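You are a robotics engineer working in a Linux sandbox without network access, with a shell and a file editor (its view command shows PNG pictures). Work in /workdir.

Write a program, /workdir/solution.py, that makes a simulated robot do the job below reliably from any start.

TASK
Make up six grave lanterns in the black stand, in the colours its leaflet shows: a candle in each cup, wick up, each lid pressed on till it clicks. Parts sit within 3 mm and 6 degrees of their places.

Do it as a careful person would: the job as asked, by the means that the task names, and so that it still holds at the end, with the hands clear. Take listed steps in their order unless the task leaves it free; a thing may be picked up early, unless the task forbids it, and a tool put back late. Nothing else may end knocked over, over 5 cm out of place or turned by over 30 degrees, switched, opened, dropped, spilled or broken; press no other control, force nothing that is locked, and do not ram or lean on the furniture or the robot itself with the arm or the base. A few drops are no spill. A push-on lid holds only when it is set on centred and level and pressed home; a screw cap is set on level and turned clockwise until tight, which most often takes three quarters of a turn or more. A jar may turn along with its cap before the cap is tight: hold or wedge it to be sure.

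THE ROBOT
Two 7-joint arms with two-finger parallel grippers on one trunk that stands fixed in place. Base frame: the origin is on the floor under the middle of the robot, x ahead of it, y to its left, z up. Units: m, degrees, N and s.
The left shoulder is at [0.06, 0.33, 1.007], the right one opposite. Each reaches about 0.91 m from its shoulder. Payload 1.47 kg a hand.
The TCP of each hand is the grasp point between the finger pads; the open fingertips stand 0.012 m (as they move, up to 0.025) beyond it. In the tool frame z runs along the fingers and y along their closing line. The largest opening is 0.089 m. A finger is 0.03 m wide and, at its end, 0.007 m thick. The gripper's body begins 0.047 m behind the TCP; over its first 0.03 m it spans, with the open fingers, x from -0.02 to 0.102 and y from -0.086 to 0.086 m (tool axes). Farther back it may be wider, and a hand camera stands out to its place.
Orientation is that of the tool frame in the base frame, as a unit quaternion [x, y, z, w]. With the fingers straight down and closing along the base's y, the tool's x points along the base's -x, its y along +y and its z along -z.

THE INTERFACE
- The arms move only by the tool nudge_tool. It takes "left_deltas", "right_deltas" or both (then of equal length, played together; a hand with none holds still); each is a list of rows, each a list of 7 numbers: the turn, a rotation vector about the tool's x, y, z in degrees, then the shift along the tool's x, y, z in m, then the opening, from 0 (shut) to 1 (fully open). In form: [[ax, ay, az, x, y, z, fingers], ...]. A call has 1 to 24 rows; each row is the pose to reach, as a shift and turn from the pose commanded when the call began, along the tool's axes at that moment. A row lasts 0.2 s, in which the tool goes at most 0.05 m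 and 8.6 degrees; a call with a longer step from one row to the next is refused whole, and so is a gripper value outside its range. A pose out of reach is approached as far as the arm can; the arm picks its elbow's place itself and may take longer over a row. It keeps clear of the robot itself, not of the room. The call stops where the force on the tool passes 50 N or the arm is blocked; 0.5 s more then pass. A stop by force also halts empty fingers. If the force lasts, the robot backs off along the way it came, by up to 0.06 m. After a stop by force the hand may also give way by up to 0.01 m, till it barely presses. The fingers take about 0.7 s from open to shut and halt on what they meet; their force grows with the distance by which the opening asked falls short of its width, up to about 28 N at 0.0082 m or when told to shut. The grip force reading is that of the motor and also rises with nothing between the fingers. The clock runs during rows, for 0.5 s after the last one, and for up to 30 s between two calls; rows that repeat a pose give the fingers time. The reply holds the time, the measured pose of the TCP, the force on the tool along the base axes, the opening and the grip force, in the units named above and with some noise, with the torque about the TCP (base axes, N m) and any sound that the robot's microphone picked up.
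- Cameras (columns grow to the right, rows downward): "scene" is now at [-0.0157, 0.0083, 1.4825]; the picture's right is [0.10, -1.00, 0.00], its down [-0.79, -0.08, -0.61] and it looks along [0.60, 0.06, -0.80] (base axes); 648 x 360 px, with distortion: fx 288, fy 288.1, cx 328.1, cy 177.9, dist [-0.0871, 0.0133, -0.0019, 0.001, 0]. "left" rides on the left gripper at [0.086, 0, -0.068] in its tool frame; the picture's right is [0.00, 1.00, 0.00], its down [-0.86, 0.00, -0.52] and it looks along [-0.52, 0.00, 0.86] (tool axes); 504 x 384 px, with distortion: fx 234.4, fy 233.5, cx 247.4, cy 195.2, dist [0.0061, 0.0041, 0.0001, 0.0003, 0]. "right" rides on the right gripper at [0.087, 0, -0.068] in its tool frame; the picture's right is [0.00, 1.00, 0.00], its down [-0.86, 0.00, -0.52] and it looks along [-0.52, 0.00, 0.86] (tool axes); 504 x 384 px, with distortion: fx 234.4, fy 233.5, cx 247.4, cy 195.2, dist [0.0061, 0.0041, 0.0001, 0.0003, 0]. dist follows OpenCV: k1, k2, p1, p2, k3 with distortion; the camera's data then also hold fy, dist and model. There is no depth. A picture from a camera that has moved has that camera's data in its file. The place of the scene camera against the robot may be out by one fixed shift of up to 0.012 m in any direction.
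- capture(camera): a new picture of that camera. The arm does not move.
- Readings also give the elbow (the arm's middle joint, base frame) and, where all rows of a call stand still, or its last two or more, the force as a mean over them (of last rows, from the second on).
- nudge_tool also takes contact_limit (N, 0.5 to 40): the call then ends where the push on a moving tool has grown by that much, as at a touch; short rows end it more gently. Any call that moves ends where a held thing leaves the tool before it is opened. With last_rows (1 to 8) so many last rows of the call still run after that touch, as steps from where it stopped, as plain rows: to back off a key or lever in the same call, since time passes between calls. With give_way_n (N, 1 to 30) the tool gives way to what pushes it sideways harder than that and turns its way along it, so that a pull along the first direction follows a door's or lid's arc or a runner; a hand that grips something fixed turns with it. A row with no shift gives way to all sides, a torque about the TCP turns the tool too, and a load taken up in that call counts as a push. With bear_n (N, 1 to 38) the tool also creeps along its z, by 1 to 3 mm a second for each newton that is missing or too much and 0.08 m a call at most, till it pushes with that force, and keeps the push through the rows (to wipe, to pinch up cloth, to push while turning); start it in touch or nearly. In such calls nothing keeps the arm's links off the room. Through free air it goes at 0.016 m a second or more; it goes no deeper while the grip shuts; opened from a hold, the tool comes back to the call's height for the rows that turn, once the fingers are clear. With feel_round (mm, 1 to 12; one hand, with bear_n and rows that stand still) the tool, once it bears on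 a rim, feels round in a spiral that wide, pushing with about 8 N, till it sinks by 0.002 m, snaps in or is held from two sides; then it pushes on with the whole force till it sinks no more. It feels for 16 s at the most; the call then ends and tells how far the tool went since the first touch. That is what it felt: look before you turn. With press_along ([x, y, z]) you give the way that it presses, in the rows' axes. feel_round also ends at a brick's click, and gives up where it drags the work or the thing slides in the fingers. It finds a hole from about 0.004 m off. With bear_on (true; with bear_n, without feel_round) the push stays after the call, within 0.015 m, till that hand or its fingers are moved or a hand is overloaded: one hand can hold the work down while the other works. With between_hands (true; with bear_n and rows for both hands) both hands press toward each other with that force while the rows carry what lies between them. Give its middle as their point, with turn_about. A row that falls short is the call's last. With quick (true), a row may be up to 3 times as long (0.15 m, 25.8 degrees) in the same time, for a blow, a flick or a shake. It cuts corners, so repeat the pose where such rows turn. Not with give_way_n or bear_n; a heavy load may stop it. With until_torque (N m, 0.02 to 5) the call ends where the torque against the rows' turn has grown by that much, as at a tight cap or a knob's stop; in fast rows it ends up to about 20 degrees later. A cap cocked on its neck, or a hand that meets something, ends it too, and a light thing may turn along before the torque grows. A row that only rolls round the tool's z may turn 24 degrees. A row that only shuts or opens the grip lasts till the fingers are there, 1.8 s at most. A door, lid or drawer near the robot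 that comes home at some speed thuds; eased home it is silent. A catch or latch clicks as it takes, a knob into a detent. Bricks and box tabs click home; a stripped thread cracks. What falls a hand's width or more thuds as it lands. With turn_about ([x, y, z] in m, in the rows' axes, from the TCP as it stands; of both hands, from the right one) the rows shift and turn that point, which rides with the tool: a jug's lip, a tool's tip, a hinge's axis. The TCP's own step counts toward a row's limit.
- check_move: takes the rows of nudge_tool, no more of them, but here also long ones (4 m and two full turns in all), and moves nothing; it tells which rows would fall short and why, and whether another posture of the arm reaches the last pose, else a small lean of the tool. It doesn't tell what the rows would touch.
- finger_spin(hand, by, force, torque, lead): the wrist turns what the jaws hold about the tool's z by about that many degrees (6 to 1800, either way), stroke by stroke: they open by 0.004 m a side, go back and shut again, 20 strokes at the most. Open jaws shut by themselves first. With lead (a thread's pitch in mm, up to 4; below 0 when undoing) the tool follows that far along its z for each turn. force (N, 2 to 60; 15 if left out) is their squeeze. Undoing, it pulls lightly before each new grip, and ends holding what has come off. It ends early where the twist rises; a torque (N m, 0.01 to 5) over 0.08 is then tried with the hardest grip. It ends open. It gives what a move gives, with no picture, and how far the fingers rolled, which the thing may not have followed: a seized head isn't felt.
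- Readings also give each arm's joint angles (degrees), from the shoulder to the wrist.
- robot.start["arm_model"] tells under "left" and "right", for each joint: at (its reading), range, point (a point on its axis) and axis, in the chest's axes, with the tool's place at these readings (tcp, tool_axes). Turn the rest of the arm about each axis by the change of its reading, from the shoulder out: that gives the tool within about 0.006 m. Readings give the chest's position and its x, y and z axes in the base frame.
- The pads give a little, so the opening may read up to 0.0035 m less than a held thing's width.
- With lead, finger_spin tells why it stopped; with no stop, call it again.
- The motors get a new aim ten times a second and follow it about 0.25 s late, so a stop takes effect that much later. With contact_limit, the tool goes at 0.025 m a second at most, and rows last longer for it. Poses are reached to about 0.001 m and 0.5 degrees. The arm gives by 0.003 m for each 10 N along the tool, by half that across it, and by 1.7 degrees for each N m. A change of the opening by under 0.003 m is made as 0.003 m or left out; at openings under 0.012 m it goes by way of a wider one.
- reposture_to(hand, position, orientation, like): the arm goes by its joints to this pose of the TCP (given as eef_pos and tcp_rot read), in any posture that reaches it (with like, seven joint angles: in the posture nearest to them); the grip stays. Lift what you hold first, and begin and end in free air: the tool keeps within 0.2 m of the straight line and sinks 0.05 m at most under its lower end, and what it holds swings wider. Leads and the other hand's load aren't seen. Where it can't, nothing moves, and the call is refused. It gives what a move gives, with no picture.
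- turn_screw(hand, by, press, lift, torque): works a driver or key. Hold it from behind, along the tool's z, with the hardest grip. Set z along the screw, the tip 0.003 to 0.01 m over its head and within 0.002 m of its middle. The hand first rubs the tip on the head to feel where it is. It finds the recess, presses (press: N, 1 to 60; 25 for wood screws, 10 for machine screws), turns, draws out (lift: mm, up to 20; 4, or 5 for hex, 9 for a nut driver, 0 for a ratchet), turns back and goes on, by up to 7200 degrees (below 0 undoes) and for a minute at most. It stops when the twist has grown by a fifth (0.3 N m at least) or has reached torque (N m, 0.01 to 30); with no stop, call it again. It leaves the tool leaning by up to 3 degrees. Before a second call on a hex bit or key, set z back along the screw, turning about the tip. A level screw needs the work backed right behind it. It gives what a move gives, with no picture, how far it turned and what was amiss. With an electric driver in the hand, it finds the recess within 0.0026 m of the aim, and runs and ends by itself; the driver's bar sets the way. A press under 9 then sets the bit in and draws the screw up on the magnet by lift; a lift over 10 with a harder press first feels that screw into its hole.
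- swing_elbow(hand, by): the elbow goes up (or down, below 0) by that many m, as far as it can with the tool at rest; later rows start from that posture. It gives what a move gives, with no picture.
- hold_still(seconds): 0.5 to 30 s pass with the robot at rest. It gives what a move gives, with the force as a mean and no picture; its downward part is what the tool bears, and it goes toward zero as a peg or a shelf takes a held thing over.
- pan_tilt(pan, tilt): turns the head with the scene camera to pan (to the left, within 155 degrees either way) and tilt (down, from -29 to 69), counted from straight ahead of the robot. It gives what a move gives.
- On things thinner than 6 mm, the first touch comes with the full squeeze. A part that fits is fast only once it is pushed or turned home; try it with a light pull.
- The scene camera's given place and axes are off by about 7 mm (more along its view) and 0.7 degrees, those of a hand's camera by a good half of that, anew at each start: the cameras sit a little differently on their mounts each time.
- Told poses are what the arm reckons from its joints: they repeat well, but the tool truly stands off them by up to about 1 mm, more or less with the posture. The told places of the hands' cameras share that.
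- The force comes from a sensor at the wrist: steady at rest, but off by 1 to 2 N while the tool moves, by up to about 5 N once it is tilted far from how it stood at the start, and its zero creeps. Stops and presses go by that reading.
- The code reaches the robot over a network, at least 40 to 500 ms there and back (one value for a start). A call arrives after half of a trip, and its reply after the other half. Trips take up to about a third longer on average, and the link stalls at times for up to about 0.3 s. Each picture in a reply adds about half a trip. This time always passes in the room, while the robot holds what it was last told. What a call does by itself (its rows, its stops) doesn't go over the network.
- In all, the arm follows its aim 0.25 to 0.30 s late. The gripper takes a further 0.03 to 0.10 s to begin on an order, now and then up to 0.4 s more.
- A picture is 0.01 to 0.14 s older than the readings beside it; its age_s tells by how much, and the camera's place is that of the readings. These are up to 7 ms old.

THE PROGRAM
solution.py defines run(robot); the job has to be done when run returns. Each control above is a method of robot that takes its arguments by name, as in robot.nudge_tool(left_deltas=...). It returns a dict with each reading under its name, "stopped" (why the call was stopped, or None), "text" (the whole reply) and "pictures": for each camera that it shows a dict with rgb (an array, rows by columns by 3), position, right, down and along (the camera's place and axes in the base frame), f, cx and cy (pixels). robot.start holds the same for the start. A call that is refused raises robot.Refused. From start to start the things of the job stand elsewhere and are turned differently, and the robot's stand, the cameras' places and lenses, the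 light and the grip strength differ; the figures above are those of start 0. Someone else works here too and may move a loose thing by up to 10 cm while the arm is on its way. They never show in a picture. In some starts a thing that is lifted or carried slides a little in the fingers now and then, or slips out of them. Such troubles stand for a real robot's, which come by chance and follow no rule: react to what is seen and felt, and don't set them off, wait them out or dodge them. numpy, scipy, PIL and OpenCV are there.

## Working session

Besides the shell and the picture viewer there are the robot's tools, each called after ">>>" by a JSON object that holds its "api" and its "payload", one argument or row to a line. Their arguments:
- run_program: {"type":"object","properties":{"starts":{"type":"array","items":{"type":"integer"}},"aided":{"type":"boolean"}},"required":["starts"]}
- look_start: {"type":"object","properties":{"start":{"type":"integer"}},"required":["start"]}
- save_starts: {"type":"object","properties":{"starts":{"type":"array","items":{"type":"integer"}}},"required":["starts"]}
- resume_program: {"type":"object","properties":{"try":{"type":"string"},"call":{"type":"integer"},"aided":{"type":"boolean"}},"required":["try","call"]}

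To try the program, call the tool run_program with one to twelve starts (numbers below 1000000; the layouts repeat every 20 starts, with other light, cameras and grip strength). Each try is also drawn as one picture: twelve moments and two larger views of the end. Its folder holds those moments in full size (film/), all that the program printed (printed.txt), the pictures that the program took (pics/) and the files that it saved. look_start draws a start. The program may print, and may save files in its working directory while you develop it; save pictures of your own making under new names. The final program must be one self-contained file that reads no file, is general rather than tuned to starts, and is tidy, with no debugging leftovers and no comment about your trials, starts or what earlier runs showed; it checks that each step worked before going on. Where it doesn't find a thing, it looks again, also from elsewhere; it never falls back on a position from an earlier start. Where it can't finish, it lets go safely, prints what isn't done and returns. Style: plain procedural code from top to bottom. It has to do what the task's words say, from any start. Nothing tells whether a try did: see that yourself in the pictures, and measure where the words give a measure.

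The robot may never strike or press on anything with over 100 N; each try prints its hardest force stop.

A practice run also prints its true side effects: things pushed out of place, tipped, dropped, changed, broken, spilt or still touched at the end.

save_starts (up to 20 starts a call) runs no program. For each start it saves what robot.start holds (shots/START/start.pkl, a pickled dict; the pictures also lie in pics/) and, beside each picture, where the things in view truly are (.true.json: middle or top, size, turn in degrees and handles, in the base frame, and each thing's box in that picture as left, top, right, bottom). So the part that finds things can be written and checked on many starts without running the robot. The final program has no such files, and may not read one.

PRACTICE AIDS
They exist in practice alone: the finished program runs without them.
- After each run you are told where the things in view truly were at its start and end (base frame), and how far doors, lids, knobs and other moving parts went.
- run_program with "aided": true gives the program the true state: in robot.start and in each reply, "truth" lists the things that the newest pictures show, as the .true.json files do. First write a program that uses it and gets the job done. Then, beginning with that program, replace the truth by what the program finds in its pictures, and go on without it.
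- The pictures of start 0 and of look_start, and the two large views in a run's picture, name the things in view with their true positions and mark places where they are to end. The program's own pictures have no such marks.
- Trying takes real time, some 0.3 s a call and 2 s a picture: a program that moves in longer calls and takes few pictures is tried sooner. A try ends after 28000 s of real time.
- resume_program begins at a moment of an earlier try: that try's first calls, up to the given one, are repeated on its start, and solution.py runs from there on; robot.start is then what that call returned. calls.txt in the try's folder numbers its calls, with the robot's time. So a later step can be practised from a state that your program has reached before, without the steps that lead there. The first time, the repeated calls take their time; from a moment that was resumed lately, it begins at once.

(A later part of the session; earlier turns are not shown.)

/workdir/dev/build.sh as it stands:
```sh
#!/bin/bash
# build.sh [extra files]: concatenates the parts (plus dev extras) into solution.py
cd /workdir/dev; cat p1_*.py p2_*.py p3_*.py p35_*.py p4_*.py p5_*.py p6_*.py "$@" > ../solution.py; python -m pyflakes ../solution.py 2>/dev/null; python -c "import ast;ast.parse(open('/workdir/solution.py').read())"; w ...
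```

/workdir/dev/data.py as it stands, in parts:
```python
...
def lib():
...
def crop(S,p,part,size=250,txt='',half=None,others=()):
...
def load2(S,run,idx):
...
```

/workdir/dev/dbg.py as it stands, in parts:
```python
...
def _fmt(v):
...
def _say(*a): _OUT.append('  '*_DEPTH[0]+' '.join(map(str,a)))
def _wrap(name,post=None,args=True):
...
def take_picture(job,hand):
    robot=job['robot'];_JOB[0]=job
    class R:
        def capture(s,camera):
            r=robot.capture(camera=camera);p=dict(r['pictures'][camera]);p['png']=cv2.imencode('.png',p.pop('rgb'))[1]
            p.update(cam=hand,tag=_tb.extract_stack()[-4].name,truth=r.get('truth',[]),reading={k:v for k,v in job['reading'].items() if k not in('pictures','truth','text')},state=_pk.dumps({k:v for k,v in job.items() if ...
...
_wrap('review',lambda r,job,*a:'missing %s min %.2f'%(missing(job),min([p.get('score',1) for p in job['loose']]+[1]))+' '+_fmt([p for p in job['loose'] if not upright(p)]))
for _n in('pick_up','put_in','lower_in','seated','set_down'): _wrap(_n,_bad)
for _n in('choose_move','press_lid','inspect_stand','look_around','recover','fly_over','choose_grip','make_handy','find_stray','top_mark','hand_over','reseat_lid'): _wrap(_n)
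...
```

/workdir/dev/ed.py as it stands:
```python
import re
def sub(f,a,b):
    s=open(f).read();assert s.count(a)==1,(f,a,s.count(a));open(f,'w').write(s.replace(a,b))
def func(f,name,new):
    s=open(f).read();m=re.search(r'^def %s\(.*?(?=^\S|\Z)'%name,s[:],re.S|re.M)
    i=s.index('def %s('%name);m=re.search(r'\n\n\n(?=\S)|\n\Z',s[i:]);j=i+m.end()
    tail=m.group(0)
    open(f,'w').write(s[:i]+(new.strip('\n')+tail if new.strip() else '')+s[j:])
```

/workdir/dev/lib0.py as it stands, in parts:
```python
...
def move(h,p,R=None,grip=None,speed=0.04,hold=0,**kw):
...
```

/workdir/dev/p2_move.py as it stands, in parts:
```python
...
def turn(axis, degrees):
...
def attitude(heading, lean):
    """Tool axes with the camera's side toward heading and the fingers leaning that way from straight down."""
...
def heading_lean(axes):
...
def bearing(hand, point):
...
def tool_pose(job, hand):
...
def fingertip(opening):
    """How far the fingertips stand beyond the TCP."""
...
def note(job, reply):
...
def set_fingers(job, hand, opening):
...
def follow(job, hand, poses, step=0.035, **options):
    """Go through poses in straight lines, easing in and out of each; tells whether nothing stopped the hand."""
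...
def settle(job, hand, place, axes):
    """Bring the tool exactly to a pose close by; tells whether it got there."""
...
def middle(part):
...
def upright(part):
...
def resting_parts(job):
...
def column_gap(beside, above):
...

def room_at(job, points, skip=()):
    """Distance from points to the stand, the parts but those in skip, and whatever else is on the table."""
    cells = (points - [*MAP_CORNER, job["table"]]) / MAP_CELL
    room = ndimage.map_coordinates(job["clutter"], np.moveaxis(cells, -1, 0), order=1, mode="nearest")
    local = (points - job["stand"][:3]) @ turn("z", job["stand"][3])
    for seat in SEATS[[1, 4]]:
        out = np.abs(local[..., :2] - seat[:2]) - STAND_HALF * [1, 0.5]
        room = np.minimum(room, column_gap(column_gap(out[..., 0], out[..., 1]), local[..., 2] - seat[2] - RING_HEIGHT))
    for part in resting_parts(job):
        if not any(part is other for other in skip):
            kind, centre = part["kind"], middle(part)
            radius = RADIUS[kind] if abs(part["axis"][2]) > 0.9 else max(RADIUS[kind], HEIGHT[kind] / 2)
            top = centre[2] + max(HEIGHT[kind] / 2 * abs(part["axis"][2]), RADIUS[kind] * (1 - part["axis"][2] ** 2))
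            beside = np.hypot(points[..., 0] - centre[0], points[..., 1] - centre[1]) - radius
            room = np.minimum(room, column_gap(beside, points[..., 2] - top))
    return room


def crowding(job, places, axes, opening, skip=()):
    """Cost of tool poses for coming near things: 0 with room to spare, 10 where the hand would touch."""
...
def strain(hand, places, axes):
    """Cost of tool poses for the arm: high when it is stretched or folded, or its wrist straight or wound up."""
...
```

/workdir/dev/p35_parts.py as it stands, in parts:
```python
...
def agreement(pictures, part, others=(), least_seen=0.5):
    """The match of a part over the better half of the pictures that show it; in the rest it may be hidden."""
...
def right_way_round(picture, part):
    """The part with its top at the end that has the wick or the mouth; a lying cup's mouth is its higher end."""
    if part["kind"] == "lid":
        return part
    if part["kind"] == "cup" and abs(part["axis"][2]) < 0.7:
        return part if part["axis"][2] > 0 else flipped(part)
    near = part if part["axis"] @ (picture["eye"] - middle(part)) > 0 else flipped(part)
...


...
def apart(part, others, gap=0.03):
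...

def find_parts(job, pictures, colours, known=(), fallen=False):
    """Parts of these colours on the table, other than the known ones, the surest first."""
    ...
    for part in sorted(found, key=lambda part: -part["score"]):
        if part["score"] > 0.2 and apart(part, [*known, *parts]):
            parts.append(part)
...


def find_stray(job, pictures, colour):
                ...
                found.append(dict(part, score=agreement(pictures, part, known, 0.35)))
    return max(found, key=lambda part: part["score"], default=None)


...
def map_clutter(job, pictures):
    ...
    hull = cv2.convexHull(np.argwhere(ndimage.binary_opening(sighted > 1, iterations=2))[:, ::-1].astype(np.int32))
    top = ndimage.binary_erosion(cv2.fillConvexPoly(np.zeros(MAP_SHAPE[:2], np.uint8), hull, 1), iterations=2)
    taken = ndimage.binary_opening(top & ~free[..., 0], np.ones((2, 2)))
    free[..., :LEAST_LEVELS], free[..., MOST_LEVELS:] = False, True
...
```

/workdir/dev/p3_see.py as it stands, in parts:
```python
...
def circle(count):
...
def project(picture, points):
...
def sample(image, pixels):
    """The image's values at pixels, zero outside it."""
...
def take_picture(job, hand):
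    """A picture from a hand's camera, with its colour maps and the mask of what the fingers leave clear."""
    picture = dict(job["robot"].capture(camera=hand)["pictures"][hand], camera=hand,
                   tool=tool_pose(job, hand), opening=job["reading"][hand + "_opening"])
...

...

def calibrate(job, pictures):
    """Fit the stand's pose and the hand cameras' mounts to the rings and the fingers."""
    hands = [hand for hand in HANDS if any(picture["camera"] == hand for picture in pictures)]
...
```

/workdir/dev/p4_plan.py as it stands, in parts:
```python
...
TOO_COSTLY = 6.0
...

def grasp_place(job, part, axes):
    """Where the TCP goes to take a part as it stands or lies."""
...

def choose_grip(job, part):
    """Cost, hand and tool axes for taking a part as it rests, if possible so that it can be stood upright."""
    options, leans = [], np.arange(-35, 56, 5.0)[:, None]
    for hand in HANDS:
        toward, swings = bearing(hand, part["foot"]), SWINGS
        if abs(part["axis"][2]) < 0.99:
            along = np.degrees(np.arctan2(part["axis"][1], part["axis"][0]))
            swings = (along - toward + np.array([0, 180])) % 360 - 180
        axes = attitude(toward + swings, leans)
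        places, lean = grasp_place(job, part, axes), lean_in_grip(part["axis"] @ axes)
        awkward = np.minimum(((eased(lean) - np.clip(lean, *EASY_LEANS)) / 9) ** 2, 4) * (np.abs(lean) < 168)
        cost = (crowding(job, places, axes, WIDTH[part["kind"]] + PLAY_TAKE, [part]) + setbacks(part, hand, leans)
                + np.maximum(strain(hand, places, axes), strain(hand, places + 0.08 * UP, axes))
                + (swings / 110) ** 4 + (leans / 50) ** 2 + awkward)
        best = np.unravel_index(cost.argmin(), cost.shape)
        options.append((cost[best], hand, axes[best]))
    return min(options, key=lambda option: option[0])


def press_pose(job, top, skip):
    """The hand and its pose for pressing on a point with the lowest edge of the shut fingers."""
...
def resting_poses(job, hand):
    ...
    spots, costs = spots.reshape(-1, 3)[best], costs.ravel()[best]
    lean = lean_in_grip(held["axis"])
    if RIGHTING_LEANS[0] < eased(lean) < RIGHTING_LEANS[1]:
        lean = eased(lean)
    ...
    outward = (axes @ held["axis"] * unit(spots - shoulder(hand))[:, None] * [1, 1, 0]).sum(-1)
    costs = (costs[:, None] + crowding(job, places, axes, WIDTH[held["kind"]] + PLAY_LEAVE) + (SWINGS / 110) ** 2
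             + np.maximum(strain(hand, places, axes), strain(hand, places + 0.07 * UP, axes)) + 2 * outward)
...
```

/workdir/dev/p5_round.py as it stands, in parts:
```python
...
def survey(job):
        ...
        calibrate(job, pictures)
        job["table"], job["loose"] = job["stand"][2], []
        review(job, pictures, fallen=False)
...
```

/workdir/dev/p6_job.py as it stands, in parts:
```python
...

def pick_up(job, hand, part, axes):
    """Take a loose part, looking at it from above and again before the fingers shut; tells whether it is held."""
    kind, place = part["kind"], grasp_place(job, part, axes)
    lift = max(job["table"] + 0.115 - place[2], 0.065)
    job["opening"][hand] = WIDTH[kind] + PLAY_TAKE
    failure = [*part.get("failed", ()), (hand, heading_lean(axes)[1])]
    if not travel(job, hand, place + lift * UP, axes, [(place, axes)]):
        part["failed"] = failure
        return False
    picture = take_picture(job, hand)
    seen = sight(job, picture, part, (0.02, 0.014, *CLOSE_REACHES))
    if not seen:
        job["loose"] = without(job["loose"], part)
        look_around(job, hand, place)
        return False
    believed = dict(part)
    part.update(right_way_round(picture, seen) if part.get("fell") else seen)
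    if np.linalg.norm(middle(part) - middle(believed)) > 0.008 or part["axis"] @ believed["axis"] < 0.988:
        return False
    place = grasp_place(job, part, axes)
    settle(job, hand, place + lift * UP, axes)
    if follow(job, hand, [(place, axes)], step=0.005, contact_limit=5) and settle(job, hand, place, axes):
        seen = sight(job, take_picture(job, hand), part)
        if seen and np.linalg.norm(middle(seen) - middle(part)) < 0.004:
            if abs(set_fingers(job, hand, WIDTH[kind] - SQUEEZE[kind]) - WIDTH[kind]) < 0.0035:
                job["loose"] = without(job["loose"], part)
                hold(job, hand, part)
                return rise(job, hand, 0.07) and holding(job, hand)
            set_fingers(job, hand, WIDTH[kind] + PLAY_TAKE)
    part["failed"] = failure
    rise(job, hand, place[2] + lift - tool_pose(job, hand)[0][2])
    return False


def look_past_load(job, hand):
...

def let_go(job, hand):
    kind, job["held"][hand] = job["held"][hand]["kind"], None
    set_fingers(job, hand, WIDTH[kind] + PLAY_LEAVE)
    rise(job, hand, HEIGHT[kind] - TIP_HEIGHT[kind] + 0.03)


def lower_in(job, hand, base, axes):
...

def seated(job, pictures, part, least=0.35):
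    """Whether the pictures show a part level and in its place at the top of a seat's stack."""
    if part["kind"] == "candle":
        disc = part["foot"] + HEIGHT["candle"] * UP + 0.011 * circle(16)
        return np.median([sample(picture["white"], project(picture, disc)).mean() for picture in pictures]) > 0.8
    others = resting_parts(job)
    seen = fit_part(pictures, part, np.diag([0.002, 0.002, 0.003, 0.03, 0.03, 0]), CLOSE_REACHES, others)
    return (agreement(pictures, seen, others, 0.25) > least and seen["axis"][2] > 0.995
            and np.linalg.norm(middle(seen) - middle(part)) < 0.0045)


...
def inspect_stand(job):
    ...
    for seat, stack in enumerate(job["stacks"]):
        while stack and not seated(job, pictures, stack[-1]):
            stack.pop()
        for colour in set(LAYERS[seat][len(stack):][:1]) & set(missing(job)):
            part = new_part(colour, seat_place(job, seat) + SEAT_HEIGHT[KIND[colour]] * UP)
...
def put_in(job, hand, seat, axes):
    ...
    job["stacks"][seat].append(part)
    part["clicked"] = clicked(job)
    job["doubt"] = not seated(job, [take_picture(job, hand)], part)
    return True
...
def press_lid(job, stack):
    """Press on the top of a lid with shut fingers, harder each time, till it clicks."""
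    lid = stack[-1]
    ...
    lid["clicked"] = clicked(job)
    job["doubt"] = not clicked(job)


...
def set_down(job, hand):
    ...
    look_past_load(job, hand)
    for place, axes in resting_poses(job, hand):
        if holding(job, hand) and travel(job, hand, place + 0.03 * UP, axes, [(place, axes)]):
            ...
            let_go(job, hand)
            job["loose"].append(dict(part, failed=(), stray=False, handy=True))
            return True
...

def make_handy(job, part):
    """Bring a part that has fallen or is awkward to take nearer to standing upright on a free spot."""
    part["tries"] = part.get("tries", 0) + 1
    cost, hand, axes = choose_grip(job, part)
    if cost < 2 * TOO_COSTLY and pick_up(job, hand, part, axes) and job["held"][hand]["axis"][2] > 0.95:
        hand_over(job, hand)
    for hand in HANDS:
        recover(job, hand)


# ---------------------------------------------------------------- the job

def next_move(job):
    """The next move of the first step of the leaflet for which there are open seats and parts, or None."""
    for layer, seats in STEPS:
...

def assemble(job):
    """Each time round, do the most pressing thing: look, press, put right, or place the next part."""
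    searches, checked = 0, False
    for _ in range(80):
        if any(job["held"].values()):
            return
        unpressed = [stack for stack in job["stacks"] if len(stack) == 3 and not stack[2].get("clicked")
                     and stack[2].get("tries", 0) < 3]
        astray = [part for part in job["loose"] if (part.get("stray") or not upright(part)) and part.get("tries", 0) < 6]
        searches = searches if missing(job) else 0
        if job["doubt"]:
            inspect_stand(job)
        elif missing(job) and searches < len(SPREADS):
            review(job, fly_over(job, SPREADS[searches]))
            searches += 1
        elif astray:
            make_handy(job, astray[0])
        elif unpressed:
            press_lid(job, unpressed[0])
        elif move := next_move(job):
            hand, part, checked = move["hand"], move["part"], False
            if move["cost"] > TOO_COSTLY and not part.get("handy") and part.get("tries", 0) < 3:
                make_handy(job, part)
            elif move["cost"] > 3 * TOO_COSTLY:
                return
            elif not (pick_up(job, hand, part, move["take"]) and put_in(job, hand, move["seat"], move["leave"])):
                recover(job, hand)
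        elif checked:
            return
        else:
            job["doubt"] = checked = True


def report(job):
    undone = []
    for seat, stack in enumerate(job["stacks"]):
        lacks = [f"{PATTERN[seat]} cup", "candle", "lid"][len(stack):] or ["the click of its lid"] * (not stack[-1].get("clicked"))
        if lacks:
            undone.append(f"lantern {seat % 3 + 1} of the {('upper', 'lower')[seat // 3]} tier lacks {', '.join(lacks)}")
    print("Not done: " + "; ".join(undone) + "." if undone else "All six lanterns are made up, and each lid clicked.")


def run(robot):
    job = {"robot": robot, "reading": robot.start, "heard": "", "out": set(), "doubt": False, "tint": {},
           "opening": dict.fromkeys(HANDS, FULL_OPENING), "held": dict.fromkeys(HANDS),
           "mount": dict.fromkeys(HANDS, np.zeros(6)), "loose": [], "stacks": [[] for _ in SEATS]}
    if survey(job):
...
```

```bash
cd /workdir/dev; cat > t9.py <<'E'
from data import *
S=lib();ims=[]
for run,idx in(('014_start21',[48,68]),('014_start24',[46,59]),('016_start49',[66]),('016_start40',[66]),('016_start42',[70]),('016_start45',[74])):
    for i in idx:
        job,P=load2(S,run,[i,i+1]);p=P[0]
        c=[q for q in job['loose'] if q['kind']=='lid']
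        q=min(c,key=lambda q:np.linalg.norm(q['foot']-p['tool'][0]));o=[]
        for g in(q,S.flipped(q)):
            a=[S.fit_part([p],g,S.resting_freedom(g),(.014,*S.CLOSE_REACHES)) for p in P]
            o+=[*[S.match(p,b,p['clear'])[0] for p,b in zip(P,a)],1000*np.linalg.norm(a[0]['foot']-a[1]['foot'])]
        print(run,i,np.round(o,2));ims.append(crop(S,P[0],q,220,str(i)))
cv2.imwrite('/workdir/tmp/a.png',np.vstack([np.hstack(ims[k:k+4]) for k in(0,4)]))
E
rm -f ../tmp/*.png; python t9.py
```

```text
014_start21 48 [0.98 0.96 0.49 0.6  0.4  4.57]
014_start21 68 [0.99 0.95 0.75 0.71 0.39 3.75]
014_start24 46 [0.96 0.96 0.97 0.52 0.4  5.5 ]
014_start24 59 [0.95 0.9  1.49 0.68 0.56 7.17]
016_start49 66 [0.98 0.98 0.62 0.57 0.36 3.63]
016_start40 66 [0.97 0.98 0.3  0.52 0.38 3.93]
016_start42 70 [0.99 0.97 0.43 0.52 0.35 4.54]
016_start45 74 [0.97 1.   0.66 0.53 0.32 3.73]
```

View /workdir/tmp/a.png

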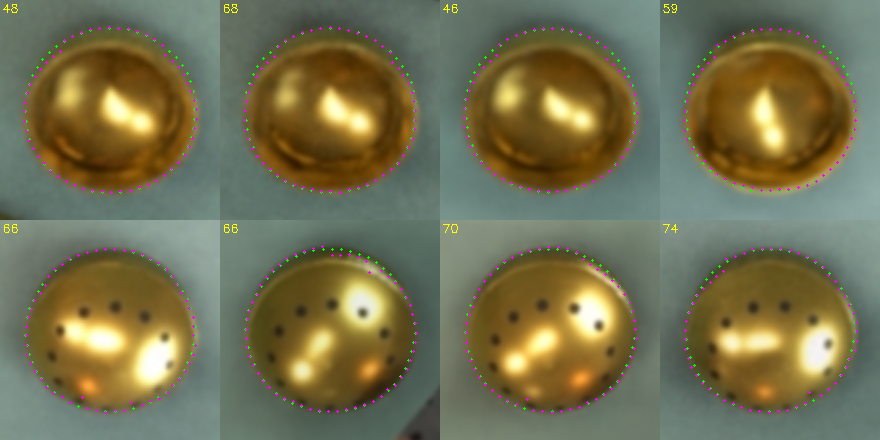

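```bash
cd /workdir/dev; python - <<'E'
from ed import *
# pictures at rest
sub('p3_see.py','''    picture = dict(job["robot"].capture(camera=hand)''','''    note(job, job["robot"].hold_still(seconds=0.5))
    picture = dict(job["robot"].capture(camera=hand)''')
sub('dbg.py','''    class R:
''','''    class R:
        def hold_still(s,**k): return robot.hold_still(**k)
''')
# room
func('p2_move.py','room_at','''
def room_at(job, points, skip=()):
    """Distance from points to the stand, the parts but those in skip, and whatever else is on the table."""
    cells = (points - [*MAP_CORNER, job["table"]]) / MAP_CELL
    room = ndimage.map_coordinates(job["clutter"], np.moveaxis(cells, -1, 0), order=1, mode="nearest")
    x, y, z = np.moveaxis((points - job["stand"][:3]) @ turn("z", job["stand"][3]), -1, 0)
    for pitch, row, deck in SEATS[[2, 5]]:
        tier = column_gap(np.abs(x) - STAND_HALF[0], np.abs(y - row) - STAND_HALF[1] / 2)
        ring = np.hypot(np.minimum(np.abs(x), np.abs(np.abs(x) - pitch)), y - row) - RING_RADIUS - 0.002
        room = np.minimum(room, np.minimum(column_gap(tier, z - deck), column_gap(ring, z - deck - RING_HEIGHT)))
    for part in resting_parts(job):
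        if not any(part is other for other in skip):
            offsets = points - middle(part)
            along = offsets @ part["axis"]
            beside = np.sqrt(np.maximum((offsets ** 2).sum(-1) - along ** 2, 0))
            room = np.minimum(room, column_gap(beside - RADIUS[part["kind"]], np.abs(along) - HEIGHT[part["kind"]] / 2))
    return room
''')
func('p4_plan.py','grasp_place','''
def grip_width(part, axes=np.eye(3)):
    """The width of a part between the pads of a tool with these axes: its length if they close on its ends."""
    return np.where(np.abs(axes[..., 1] @ part["axis"]) > 0.7, HEIGHT[part["kind"]], WIDTH[part["kind"]])


def grasp_place(job, part, axes):
    """Where the TCP goes to take a part as it stands or lies."""
    if upright(part):
        return grip_place(part["kind"], part["foot"], axes)
    kind, width = part["kind"], grip_width(part, axes)
    along = np.where(width == WIDTH[kind], WAIST[kind], HEIGHT[kind] / 2)
    place = part["foot"] + along[..., None] * part["axis"] - (fingertip(width)[..., None] - 0.011) * axes[..., 2]
    lowest = place[..., 2] + fingertip(width) * axes[..., 2, 2] - 0.015 * np.abs(axes[..., 2, 0])
    return place + np.maximum(job["table"] + 0.0025 - lowest, 0)[..., None] * UP
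''')
func('p4_plan.py','choose_grip','''
def choose_grip(job, part):
    """Cost, hand and tool axes for taking a part as it rests, if possible so that it can be stood upright."""
    options, leans = [], np.arange(-35, 56, 5.0)[:, None]
    headings = np.degrees(np.arctan2(part["axis"][1], part["axis"][0])) + np.arange(0, 360, 10)
    axes = attitude(headings, leans)
    places, widths, lean = grasp_place(job, part, axes), grip_width(part, axes), lean_in_grip(part["axis"] @ axes)
    skew = (axes[..., 1] @ part["axis"]) ** 2
    by_sides = np.minimum(((eased(lean) - np.clip(lean, *EASY_LEANS)) / 9) ** 2, 4) * (np.abs(lean) < 168) + 60 * skew
    by_ends = 5 + 200 * (1 - skew) + 100 * (part["kind"] == "lid")
    costs = np.where(widths == WIDTH[part["kind"]], by_sides, by_ends) + (leans / 50) ** 2
    for width in np.unique(widths):
        costs += (widths == width) * crowding(job, places, axes, width + PLAY_TAKE, [part])
    for hand in HANDS:
        swings = (headings - bearing(hand, part["foot"]) + 180) % 360 - 180
        cost = (costs + setbacks(part, hand, leans) + (swings / 110) ** 4
                + np.maximum(strain(hand, places, axes), strain(hand, places + 0.08 * UP, axes)))
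        options.append((cost.min(), hand, axes[np.unravel_index(cost.argmin(), cost.shape)]))
    return min(options, key=lambda option: option[0])
''')
sub('p4_plan.py','''    lean = lean_in_grip(held["axis"])
    if RIGHT''','''    lean = lean_in_grip(held["axis"]) if grip_width(held) == WIDTH[held["kind"]] else 0
    if RIGHT''')
sub('p4_plan.py','WIDTH[held["kind"]] + PLAY_LEAVE) + (SWINGS','grip_width(held) + PLAY_LEAVE) + (SWINGS')
sub('p35_parts.py','''    if part["kind"] == "lid":
        return part
''','''    if part["kind"] == "lid":
        other = fit_part([picture], flipped(part), resting_freedom(part), (0.008, 0.006, 0.004, 0.003))
        return other if agreement([picture], other) > agreement([picture], part) + 0.1 else part
''')
sub('p35_parts.py','has the wick or the mouth;','has the wick, mouth or dome;')
sub('p35_parts.py','''    return max(found, key=lambda part: part["score"], default=None)''','''    return max(found, key=lambda part: part["score"] + 0.1 * abs(part["axis"][2]), default=None)''')
sub('p35_parts.py','''def find_parts(''','''def on_table(job, part):
    """Whether a part's middle is over the table top and beside the stand."""
    cell = (middle(part)[:2] - MAP_CORNER) / MAP_CELL
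    local = (middle(part) - job["stand"][:3]) @ turn("z", job["stand"][3])
    return (np.abs(local[:2]) > STAND_HALF).any() and ndimage.map_coordinates(job["top"], cell[:, None], order=0)[0]


def find_parts(''')
sub('p35_parts.py','''if part["score"] > 0.2 and apart(part, [*known, *parts]):''','''if part["score"] > 0.2 and on_table(job, part) and apart(part, [*known, *parts]):''')
sub('p35_parts.py','''    top = ndimage.binary_erosion(cv2.fillConvexPoly(np.zeros(MAP_SHAPE[:2], np.uint8), hull, 1), iterations=2)
''','''    job["top"] = cv2.fillConvexPoly(np.zeros(MAP_SHAPE[:2], np.uint8), hull, 1)
    top = ndimage.binary_erosion(job["top"], iterations=2)
''')
sub('p5_round.py','''        calibrate(job, pictures)
        job["table"], job["loose"] = job["stand"][2], []''','''        calibrate(job, pictures)
        job.update(table=job["stand"][2], loose=[], top=np.ones(MAP_SHAPE[:2]))''')
sub('p5_round.py','''            job["table"], job["loose"] = job["stand"][2], []''','''            job.update(table=job["stand"][2], loose=[])''')
func('p6_job.py','pick_up','''
def pick_up(job, hand, part, axes):
    """Take a loose part, looking at it from above and again before the fingers shut; tells whether it is held."""
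    width, place = grip_width(part, axes), grasp_place(job, part, axes)
    lift = max(job["table"] + 0.115 - place[2], 0.065)
    job["opening"][hand] = width + PLAY_TAKE
    failure = [*part.get("failed", ()), (hand, heading_lean(axes)[1])]
    if not travel(job, hand, place + lift * UP, axes, [(place, axes)]):
        part["failed"] = failure
        return False
    picture = take_picture(job, hand)
    seen = sight(job, picture, part, (0.02, 0.014, *CLOSE_REACHES))
    if not seen:
        job["loose"] = without(job["loose"], part)
        look_around(job, hand, place)
        return False
    believed = dict(part)
    part.update(right_way_round(picture, seen) if part.get("fell") else seen)
    if np.linalg.norm(middle(part) - middle(believed)) > 0.008 or part["axis"] @ believed["axis"] < 0.988:
        return False
    place = grasp_place(job, part, axes)
    settle(job, hand, place + lift * UP, axes)
    if follow(job, hand, [(place, axes)], step=0.005, contact_limit=5) and settle(job, hand, place, axes):
        seen = sight(job, take_picture(job, hand), part)
        if part.get("stray") or (seen and np.linalg.norm(middle(seen) - middle(part)) < 0.004):
            if abs(set_fingers(job, hand, width - SQUEEZE[part["kind"]]) - width) < 0.0035:
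                job["loose"] = without(job["loose"], part)
                hold(job, hand, dict(part, taken=(place, axes)))
                return rise(job, hand, 0.07) and holding(job, hand)
            set_fingers(job, hand, width + PLAY_TAKE)
    part["failed"] = failure
    rise(job, hand, place[2] + lift - tool_pose(job, hand)[0][2])
    return False
''')
func('p6_job.py','let_go','''
def let_go(job, hand):
    part, job["held"][hand] = job["held"][hand], None
    set_fingers(job, hand, grip_width(part) + PLAY_LEAVE)
    rise(job, hand, HEIGHT[part["kind"]] - TIP_HEIGHT[part["kind"]] + 0.03)
''')
func('p6_job.py','seated','''
def seated(job, pictures, part, least=0.35):
    """Whether the pictures show a part in its place in the stand."""
    if part["kind"] == "candle":
        disc = part["foot"] + HEIGHT["candle"] * UP + 0.011 * circle(16)
        return np.median([sample(picture["white"], project(picture, disc)).mean() for picture in pictures]) > 0.8
    others = resting_parts(job)
    seen = fit_part(pictures, part, np.diag([0.004, 0.004, 0.001, 0, 0, 0]), CLOSE_REACHES, others)
    return agreement(pictures, seen, others, 0.25) > least and np.linalg.norm(middle(seen) - middle(part)) < 0.005
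''')
sub('p6_job.py','''        while stack and not seated(job, pictures, stack[-1]):
            stack.pop()
''','''        for layer in (2,) if len(stack) == 3 else range(len(stack)):
            if layer < len(stack) and not seated(job, pictures, stack[layer]):
                del stack[layer:]
''')
sub('p6_job.py','''    for place, axes in resting_poses(job, hand):''','''    for place, axes in [*resting_poses(job, hand), job["held"][hand]["taken"]]:''')
func('p6_job.py','make_handy','''
def make_handy(job, part):
    """Bring a fallen or awkward part nearer to standing upright on a free spot, or clear away one that hems it in."""
    part["tries"] = part.get("tries", 0) + 1
    near = [other for other in job["loose"] if not apart(other, [part], 0.085)]
    for part in sorted(near, key=lambda other: np.linalg.norm(middle(other) - middle(part))):
        cost, hand, axes = choose_grip(job, part)
        if cost < 2 * TOO_COSTLY:
            if pick_up(job, hand, part, axes) and job["held"][hand]["axis"][2] > 0.95:
                hand_over(job, hand)
            break
    for hand in HANDS:
        recover(job, hand)
''')
E
sed -n '/^def inspect_stand/,/^def put_in/p' p6_job.py
```

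```text
def inspect_stand(job):
    """Look at the stand from several sides: follow it if it has moved, and strike off what isn't in its place."""
    hand = HANDS[int(job["stand"][1] < 0)]
    pictures = views_of(job, hand, job["stand"][:3] + 0.08 * UP, ((0.27, 0, 30), (0.27, -50, 15), (0.27, 50, 15)))
    job["doubt"] = False
    for _ in range(2 * bool(pictures)):
        found = {seat: locate_seat(job, pictures, seat) for seat in range(len(SEATS))}
        seats = [seat for seat, place in found.items() if place is not None]
        if len(seats) > 3:
            break
        move_stand(job, search_stand(job, pictures, [job["table"]]))
    else:
        return
    places = np.array([found[seat] for seat in seats])
    move_stand(job, least_squares(lambda stand: soften(stand[:3] + SEATS[seats] @ turn("z", stand[3]).T - places, 0.001).ravel() * 1000,
                                  job["stand"]).x)
    for seat, stack in enumerate(job["stacks"]):
        for layer in (2,) if len(stack) == 3 else range(len(stack)):
            if layer < len(stack) and not seated(job, pictures, stack[layer]):
                del stack[layer:]
        for colour in set(LAYERS[seat][len(stack):][:1]) & set(missing(job)):
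            part = new_part(colour, seat_place(job, seat) + SEAT_HEIGHT[KIND[colour]] * UP)
            stack += [part] * bool(seated(job, pictures, part, SURE))
    review(job, pictures)
    for colour in set(missing(job)):
        part = find_stray(job, pictures, colour)
        if part and part["score"] > 0.5:
            job["loose"].append(dict(part, fell=True, stray=True))


def put_in(job, hand, seat, axes):
```

```bash
cd /workdir/dev; python - <<'E'
from ed import *
func('p6_job.py','inspect_stand','''
def follow_stand(job, pictures):
    """Bring the stand's pose up to date with the pictures, even if it has been moved; tells whether they show it."""
    def misses(stand):
        return 1000 * soften(stand[:3] + SEATS[seats] @ turn("z", stand[3]).T - [found[k] for k in seats], 0.001).ravel()

    before = job["stand"]
    for search in (False, True):
        move_stand(job, search_stand(job, pictures, [job["table"]]) if search else before)
        for _ in range(2):
            found = [locate_seat(job, pictures, seat) for seat in range(len(SEATS))]
            seats = [seat for seat, place in enumerate(found) if place is not None]
            if len(seats) > 1:
                move_stand(job, least_squares(misses, job["stand"]).x)
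        if len(seats) > 3:
            return True
    move_stand(job, before)
    return False


def inspect_stand(job):
    """Look at the stand from several sides, and note what is in its place, what is not, and what has fallen onto it."""
    hand = HANDS[int(job["stand"][1] < 0)]
    pictures = views_of(job, hand, job["stand"][:3] + 0.08 * UP, ((0.27, 0, 30), (0.27, -50, 15), (0.27, 50, 15)))
    job["doubt"] = False
    if not (pictures and follow_stand(job, pictures)):
        return
    for seat, stack in enumerate(job["stacks"]):
        for layer, part in list(enumerate(stack))[2 * (len(stack) == 3):]:
            part["astray"] = not seated(job, pictures, part)
            if part["astray"] and not part.get("clicked"):
                del stack[layer:]
        for colour in LAYERS[seat][len(stack):]:
            part = new_part(colour, seat_place(job, seat) + SEAT_HEIGHT[KIND[colour]] * UP)
            if colour not in missing(job) or not seated(job, pictures, part, SURE):
                break
            stack.append(part)
    review(job, pictures)
    for colour in sorted(set(missing(job))):
        part = find_stray(job, pictures, colour)
        if part and part["score"] > 0.5:
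            job["loose"].append(dict(part, fell=True, astray=True))
''')
s=open('p6_job.py').read().replace('"stray"','"astray"').replace(' stray=False',' astray=False');open('p6_job.py','w').write(s)
sub('p6_job.py','''    part["clicked"] = clicked(job)
    job["doubt"] = not seated''','''    part["clicked"] = part["kind"] == "lid" and clicked(job)
    job["doubt"] = not seated''')
sub('p6_job.py','''harder each time, till it clicks."""''','''harder each time, till it clicks or has to be set on anew."""''')
sub('p6_job.py','''    job["doubt"] = not clicked(job)
''','''    if not lid["clicked"] and lid["tries"] > 1:
        job["loose"].append(dict(stack.pop(), fell=True, astray=True, tries=0))
    elif not lid["clicked"]:
        job["doubt"] = True
''')
func('p6_job.py','assemble','''
def assemble(job):
    """Each time round, do the most pressing thing: look, put right, press, or place the next part."""
    searches, rescues, checked = 0, 0, False
    for _ in range(120):
        if any(job["held"].values()):
            return
        unpressed = [stack for stack in job["stacks"]
                     if len(stack) == 3 and not stack[2].get("clicked") and stack[2].get("tries", 0) < 3]
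        astray = [part for part in job["loose"] if (part.get("astray") or not upright(part)) and part.get("tries", 0) < 8]
        searches = searches if missing(job) else 0
        if job["doubt"]:
            inspect_stand(job)
        elif missing(job) and searches < len(SPREADS):
            review(job, fly_over(job, SPREADS[searches]))
            searches += 1
        elif astray and rescues < 40:
            make_handy(job, min(astray, key=lambda part: part.get("tries", 0)))
            rescues += 1
        elif unpressed:
            press_lid(job, unpressed[0])
        elif move := next_move(job):
            hand, part, checked = move["hand"], move["part"], False
            if move["cost"] > TOO_COSTLY and not part.get("handy") and part.get("tries", 0) < 3:
                make_handy(job, part)
            elif move["cost"] > 3 * TOO_COSTLY:
                return
            elif not (pick_up(job, hand, part, move["take"]) and put_in(job, hand, move["seat"], move["leave"])):
                recover(job, hand)
        elif checked:
            return
        else:
            job["doubt"] = checked = True
''')
func('p6_job.py','report','''
def report(job):
    undone = []
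    for seat, stack in enumerate(job["stacks"]):
        name = f"lantern {seat % 3 + 1} of the {('upper', 'lower')[seat // 3]} tier"
        if len(stack) < 3:
            undone.append(f"{name} lacks its " + ", ".join([f"{PATTERN[seat]} cup", "candle", "lid"][len(stack):]))
        elif not stack[2].get("clicked"):
            undone.append(f"the lid of {name} has not clicked")
        elif stack[2].get("astray"):
            undone.append(f"{name} is not seen in its place")
    print("Not done: " + "; ".join(undone) + "." if undone else "All six lanterns are made up, and each lid clicked.")
''')
sub('dbg.py',"for _n in('pick_up','put_in','lower_in','seated','set_down'): _wrap(_n,_bad)","""for _n in('pick_up','put_in','lower_in','set_down','follow_stand'): _wrap(_n,_bad)
def _sd(r,job,pics,part,*a):
    if part['kind']=='candle': q='%s'%[round(float(sample(p['white'],project(p,part['foot']+.064*UP+.011*circle(16))).mean()),2) for p in pics]
    else:
        o=resting_parts(job);s=fit_part(pics,part,np.diag([.004,.004,.001,0,0,0]),CLOSE_REACHES,o);q='a%.2f d%.1f'%(agreement(pics,s,o,.25),1000*np.linalg.norm(s['foot']-part['foot']))
    return q+('' if r or a else ' !!')
_wrap('seated',_sd)""")
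E
cat > x3.py <<'E'
# inspection after most placements, wrong stand beliefs, offsets at lowering, one unheard press
_n=[0];_pi=put_in;_li=lower_in
def lower_in(job,hand,base,axes):
    k=_n[0];a=k*2.4
    off={1:.003,3:.004,4:.005,7:.002,8:.003,10:.004,13:.003,14:.004,16:.005}.get(k,0)*np.array([np.cos(a),np.sin(a),0])
    if off.any():_say('!! OFFSET',_fmt(off@attitude(heading_lean(axes)[0],0)))
    return _li(job,hand,base+off,axes)
def put_in(job,*a):
    r=_pi(job,*a);_n[0]+=1
    if _n[0] in(3,6,9,12,14,16): job['doubt']=True
    if _n[0] in(2,11,17): _say('!! SHIFT');move_stand(job,job['stand']+[.05,-.06,0,12]);job['doubt']=True
    return r
E
./build.sh dbg.py x3.py
```

```text
1613 ../solution.py
```

>>> {"api": "run_program", "payload": {
  "starts": [31,33],
  "aided": true
}}

```text
start 31: the program ran to its end; ended at 2181 s after 1141 calls; force stops 0; side effects: none; picture: runs/017_start31/film.png
truly, at the start (base frame, m): lantern stand middle [0.655, -0.01, 0.76], turned -83.0 degrees; red lantern cup middle [0.717, 0.276, 0.766], turned 138.0 degrees; wax candle middle [0.48, 0.325, 0.767], turned -141.0 degrees; blue lantern cup middle [0.58, 0.17, 0.766], turned -91.0 degrees; wax candle middle [0.502, 0.25, 0.767], turned -31.0 degrees; red lantern cup middle [0.576, 0.359, 0.766], turned -138.0 degrees; wax candle middle [0.727, -0.23, 0.767], turned -95.0 degrees; yellow lantern cup middle [0.599, 0.273, 0.766], turned -92.0 degrees; wax candle middle [0.735, -0.307, 0.767], turned 95.0 degrees; red lantern cup middle [0.507, -0.038, 0.766], turned -62.0 degrees; wax candle middle [0.459, 0.043, 0.767], turned 167.0 degrees; yellow lantern cup middle [0.496, 0.122, 0.766], turned -66.0 degrees; wax candle middle [0.475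, -0.111, 0.767], turned 84.0 degrees; lantern lid middle [0.466, -0.184, 0.745], turned -102.0 degrees; lantern lid middle [0.489, -0.298, 0.745], turned -166.0 degrees; lantern lid middle [0.587, -0.202, 0.745], turned 88.0 degrees
truly, at the end (base frame, m): lantern stand middle [0.655, -0.01, 0.76], turned -83.0 degrees; red lantern cup middle [0.705, -0.084, 0.812], turned 59.0 degrees; blue lantern cup middle [0.695, -0.006, 0.812], turned -67.0 degrees; red lantern cup middle [0.616, -0.014, 0.788], turned 139.0 degrees; yellow lantern cup middle [0.606, 0.065, 0.788], turned 149.0 degrees; red lantern cup middle [0.685, 0.074, 0.812], turned -63.0 degrees; wax candle middle [0.685, 0.074, 0.817], turned 142.0 degrees; yellow lantern cup middle [0.626, -0.094, 0.788], turned -86.0 degrees; lantern lid middle [0.626, -0.094, 0.83], turned -79.0 degrees; lantern lid middle [0.616, -0.014, 0.83], turned -120.0 degrees; lantern lid middle [0.705, -0.084, 0.854], turned 15.0 degrees; lantern lid middle [0.606, 0.065, 0.83], turned -76.0 degrees; lantern lid middle [0.646, -0.054, 0.785], turned -39.0 degrees; lantern lid middle [0.695, -0.006, 0.854], turned -42.0 degrees; pressing plate middle [0.495, 0.589, 0.753], turned -89.0 degrees; pressing block middle [0.483, 0.484, 0.762], turned -89.0 degrees
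Not done: lantern 1 of the upper tier lacks its lid.
] s0.99 h65/l-25 -> False | !!
!! slid pic 105 (-1.5,-0.4,1.8) 0.7 deg
!! slid pic 116 (-1.5,-0.3,1.4) 0.8 deg
!! OFFSET (1.9,-2.3,0.0)
!! OFFSET (0.7,-3.9,0.0)
!! OFFSET (5.0,0.2,0.0)
seated  pics[135] gold@(624.9,-94.4,817.0) -> False | a0.45 d8.8 !!
!! SHIFT
locate_seat  pics[136, 137, 138] 0 -> None | !!
locate_seat  pics[136, 137, 138] 1 -> None | !!
locate_seat  pics[136, 137, 138] 2 -> None | !!
locate_seat  pics[136, 137, 138] 3 -> None | !!
locate_seat  pics[136, 137, 138] 4 -> None | !!
locate_seat  pics[136, 137, 138] 5 -> None | !!
locate_seat  pics[136, 137, 138] 0 -> None | !!
locate_seat  pics[136, 137, 138] 1 -> None | !!
locate_seat  pics[136, 137, 138] 2 -> None | !!
locate_seat  pics[136, 137, 138] 3 -> None | !!
locate_seat  pics[136, 137, 138] 4 -> None | !!
locate_seat  pics[136, 137, 138] 5 -> None | !!
seated  pics[136, 137, 138] white@(685.2,74.4,782.0) -> False | [1.0, 0.44, 0.25] !!
seated  pics[136, 137, 138] gold@(624.6,-93.9,817.0) -> False | a0.55 d6.2 !!
cpu 146 pics 190

start 33: the program ran to its end; ended at 1567 s after 935 calls; force stops 0; side effects: none; picture: runs/017_start33/film.png
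truly, at the start (base frame, m): lantern stand middle [0.629, 0.1, 0.768], turned -85.0 degrees; red lantern cup middle [0.464, 0.361, 0.774], turned -96.0 degrees; wax candle middle [0.675, 0.412, 0.775], turned -17.0 degrees; blue lantern cup middle [0.481, 0.144, 0.774], turned 50.0 degrees; wax candle middle [0.768, 0.407, 0.775], turned -73.0 degrees; red lantern cup middle [0.473, 0.254, 0.774], turned 47.0 degrees; wax candle middle [0.722, -0.129, 0.775], turned 175.0 degrees; yellow lantern cup middle [0.579, 0.445, 0.774], turned -167.0 degrees; wax candle middle [0.552, -0.133, 0.775], turned 55.0 degrees; red lantern cup middle [0.676, 0.291, 0.774], turned -116.0 degrees; wax candle middle [0.583, 0.346, 0.775], turned 58.0 degrees; yellow lantern cup middle [0.479, 0.47, 0.774], turned 113.0 degrees; wax candle middle [0.561, -0.206, 0.775], turned 127.0 degrees; lantern lid middle [0.479, 0.001, 0.753], turned 152.0 degrees; lantern lid middle [0.632, -0.207, 0.753], turned 95.0 degrees; lantern lid middle [0.468, -0.207, 0.753], turned -28.0 degrees
truly, at the end (base frame, m): lantern stand middle [0.629, 0.1, 0.768], turned -85.0 degrees; red lantern cup middle [0.663, 0.183, 0.82], turned -165.0 degrees; blue lantern cup middle [0.669, 0.103, 0.82], turned 75.0 degrees; red lantern cup middle [0.676, 0.024, 0.82], turned 50.0 degrees; yellow lantern cup middle [0.596, 0.017, 0.796], turned 150.0 degrees; red lantern cup middle [0.59, 0.097, 0.796], turned -177.0 degrees; yellow lantern cup middle [0.584, 0.177, 0.796], turned 141.0 degrees; lantern lid middle [0.669, 0.103, 0.861], turned 120.0 degrees; lantern lid middle [0.596, 0.017, 0.837], turned 160.0 degrees; lantern lid middle [0.584, 0.177, 0.837], turned -12.0 degrees; lantern lid middle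 [0.59, 0.097, 0.837], turned 92.0 degrees; lantern lid middle [0.663, 0.183, 0.861], turned 121.0 degrees; lantern lid middle [0.676, 0.024, 0.861], turned 79.0 degrees; press spindle middle [0.572, 0.537, 0.788], turned -89.0 degrees; pressing block middle [0.482, 0.576, 0.77], turned -89.0 degrees; pressing plate middle [0.493, 0.682, 0.761], turned -89.0 degrees
All six lanterns are made up, and each lid clicked.
 pics[74, 75, 76] 3 -> None | !!
locate_seat  pics[74, 75, 76] 4 -> None | !!
locate_seat  pics[74, 75, 76] 5 -> None | !!
pick_up  right gold@(631.8,-206.4,739.1) s1.00 h2/l0 -> False | !!
!! STOP t 975.9 stopped in row 5 (right hand): the held thing left the tool; the commanded pose is now the mea
!! OFFSET (1.7,2.5,0.0)
!! OFFSET (-3.8,-1.3,0.0)
!! OFFSET (4.3,-2.6,0.0)
!! SHIFT
locate_seat  pics[115, 116, 117] 0 -> None | !!
locate_seat  pics[115, 116, 117] 1 -> None | !!
locate_seat  pics[115, 116, 117] 2 -> None | !!
locate_seat  pics[115, 116, 117] 3 -> None | !!
locate_seat  pics[115, 116, 117] 4 -> None | !!
locate_seat  pics[115, 116, 117] 5 -> None | !!
locate_seat  pics[115, 116, 117] 0 -> None | !!
locate_seat  pics[115, 116, 117] 1 -> None | !!
locate_seat  pics[115, 116, 117] 2 -> None | !!
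locate_seat  pics[115, 116, 117] 3 -> None | !!
locate_seat  pics[115, 116, 117] 4 -> None | !!
locate_seat  pics[115, 116, 117] 5 -> None | !!
!! slid pic 124 (-1.5,-0.1,2.3) 0.2 deg
cpu 47 pics 132
```

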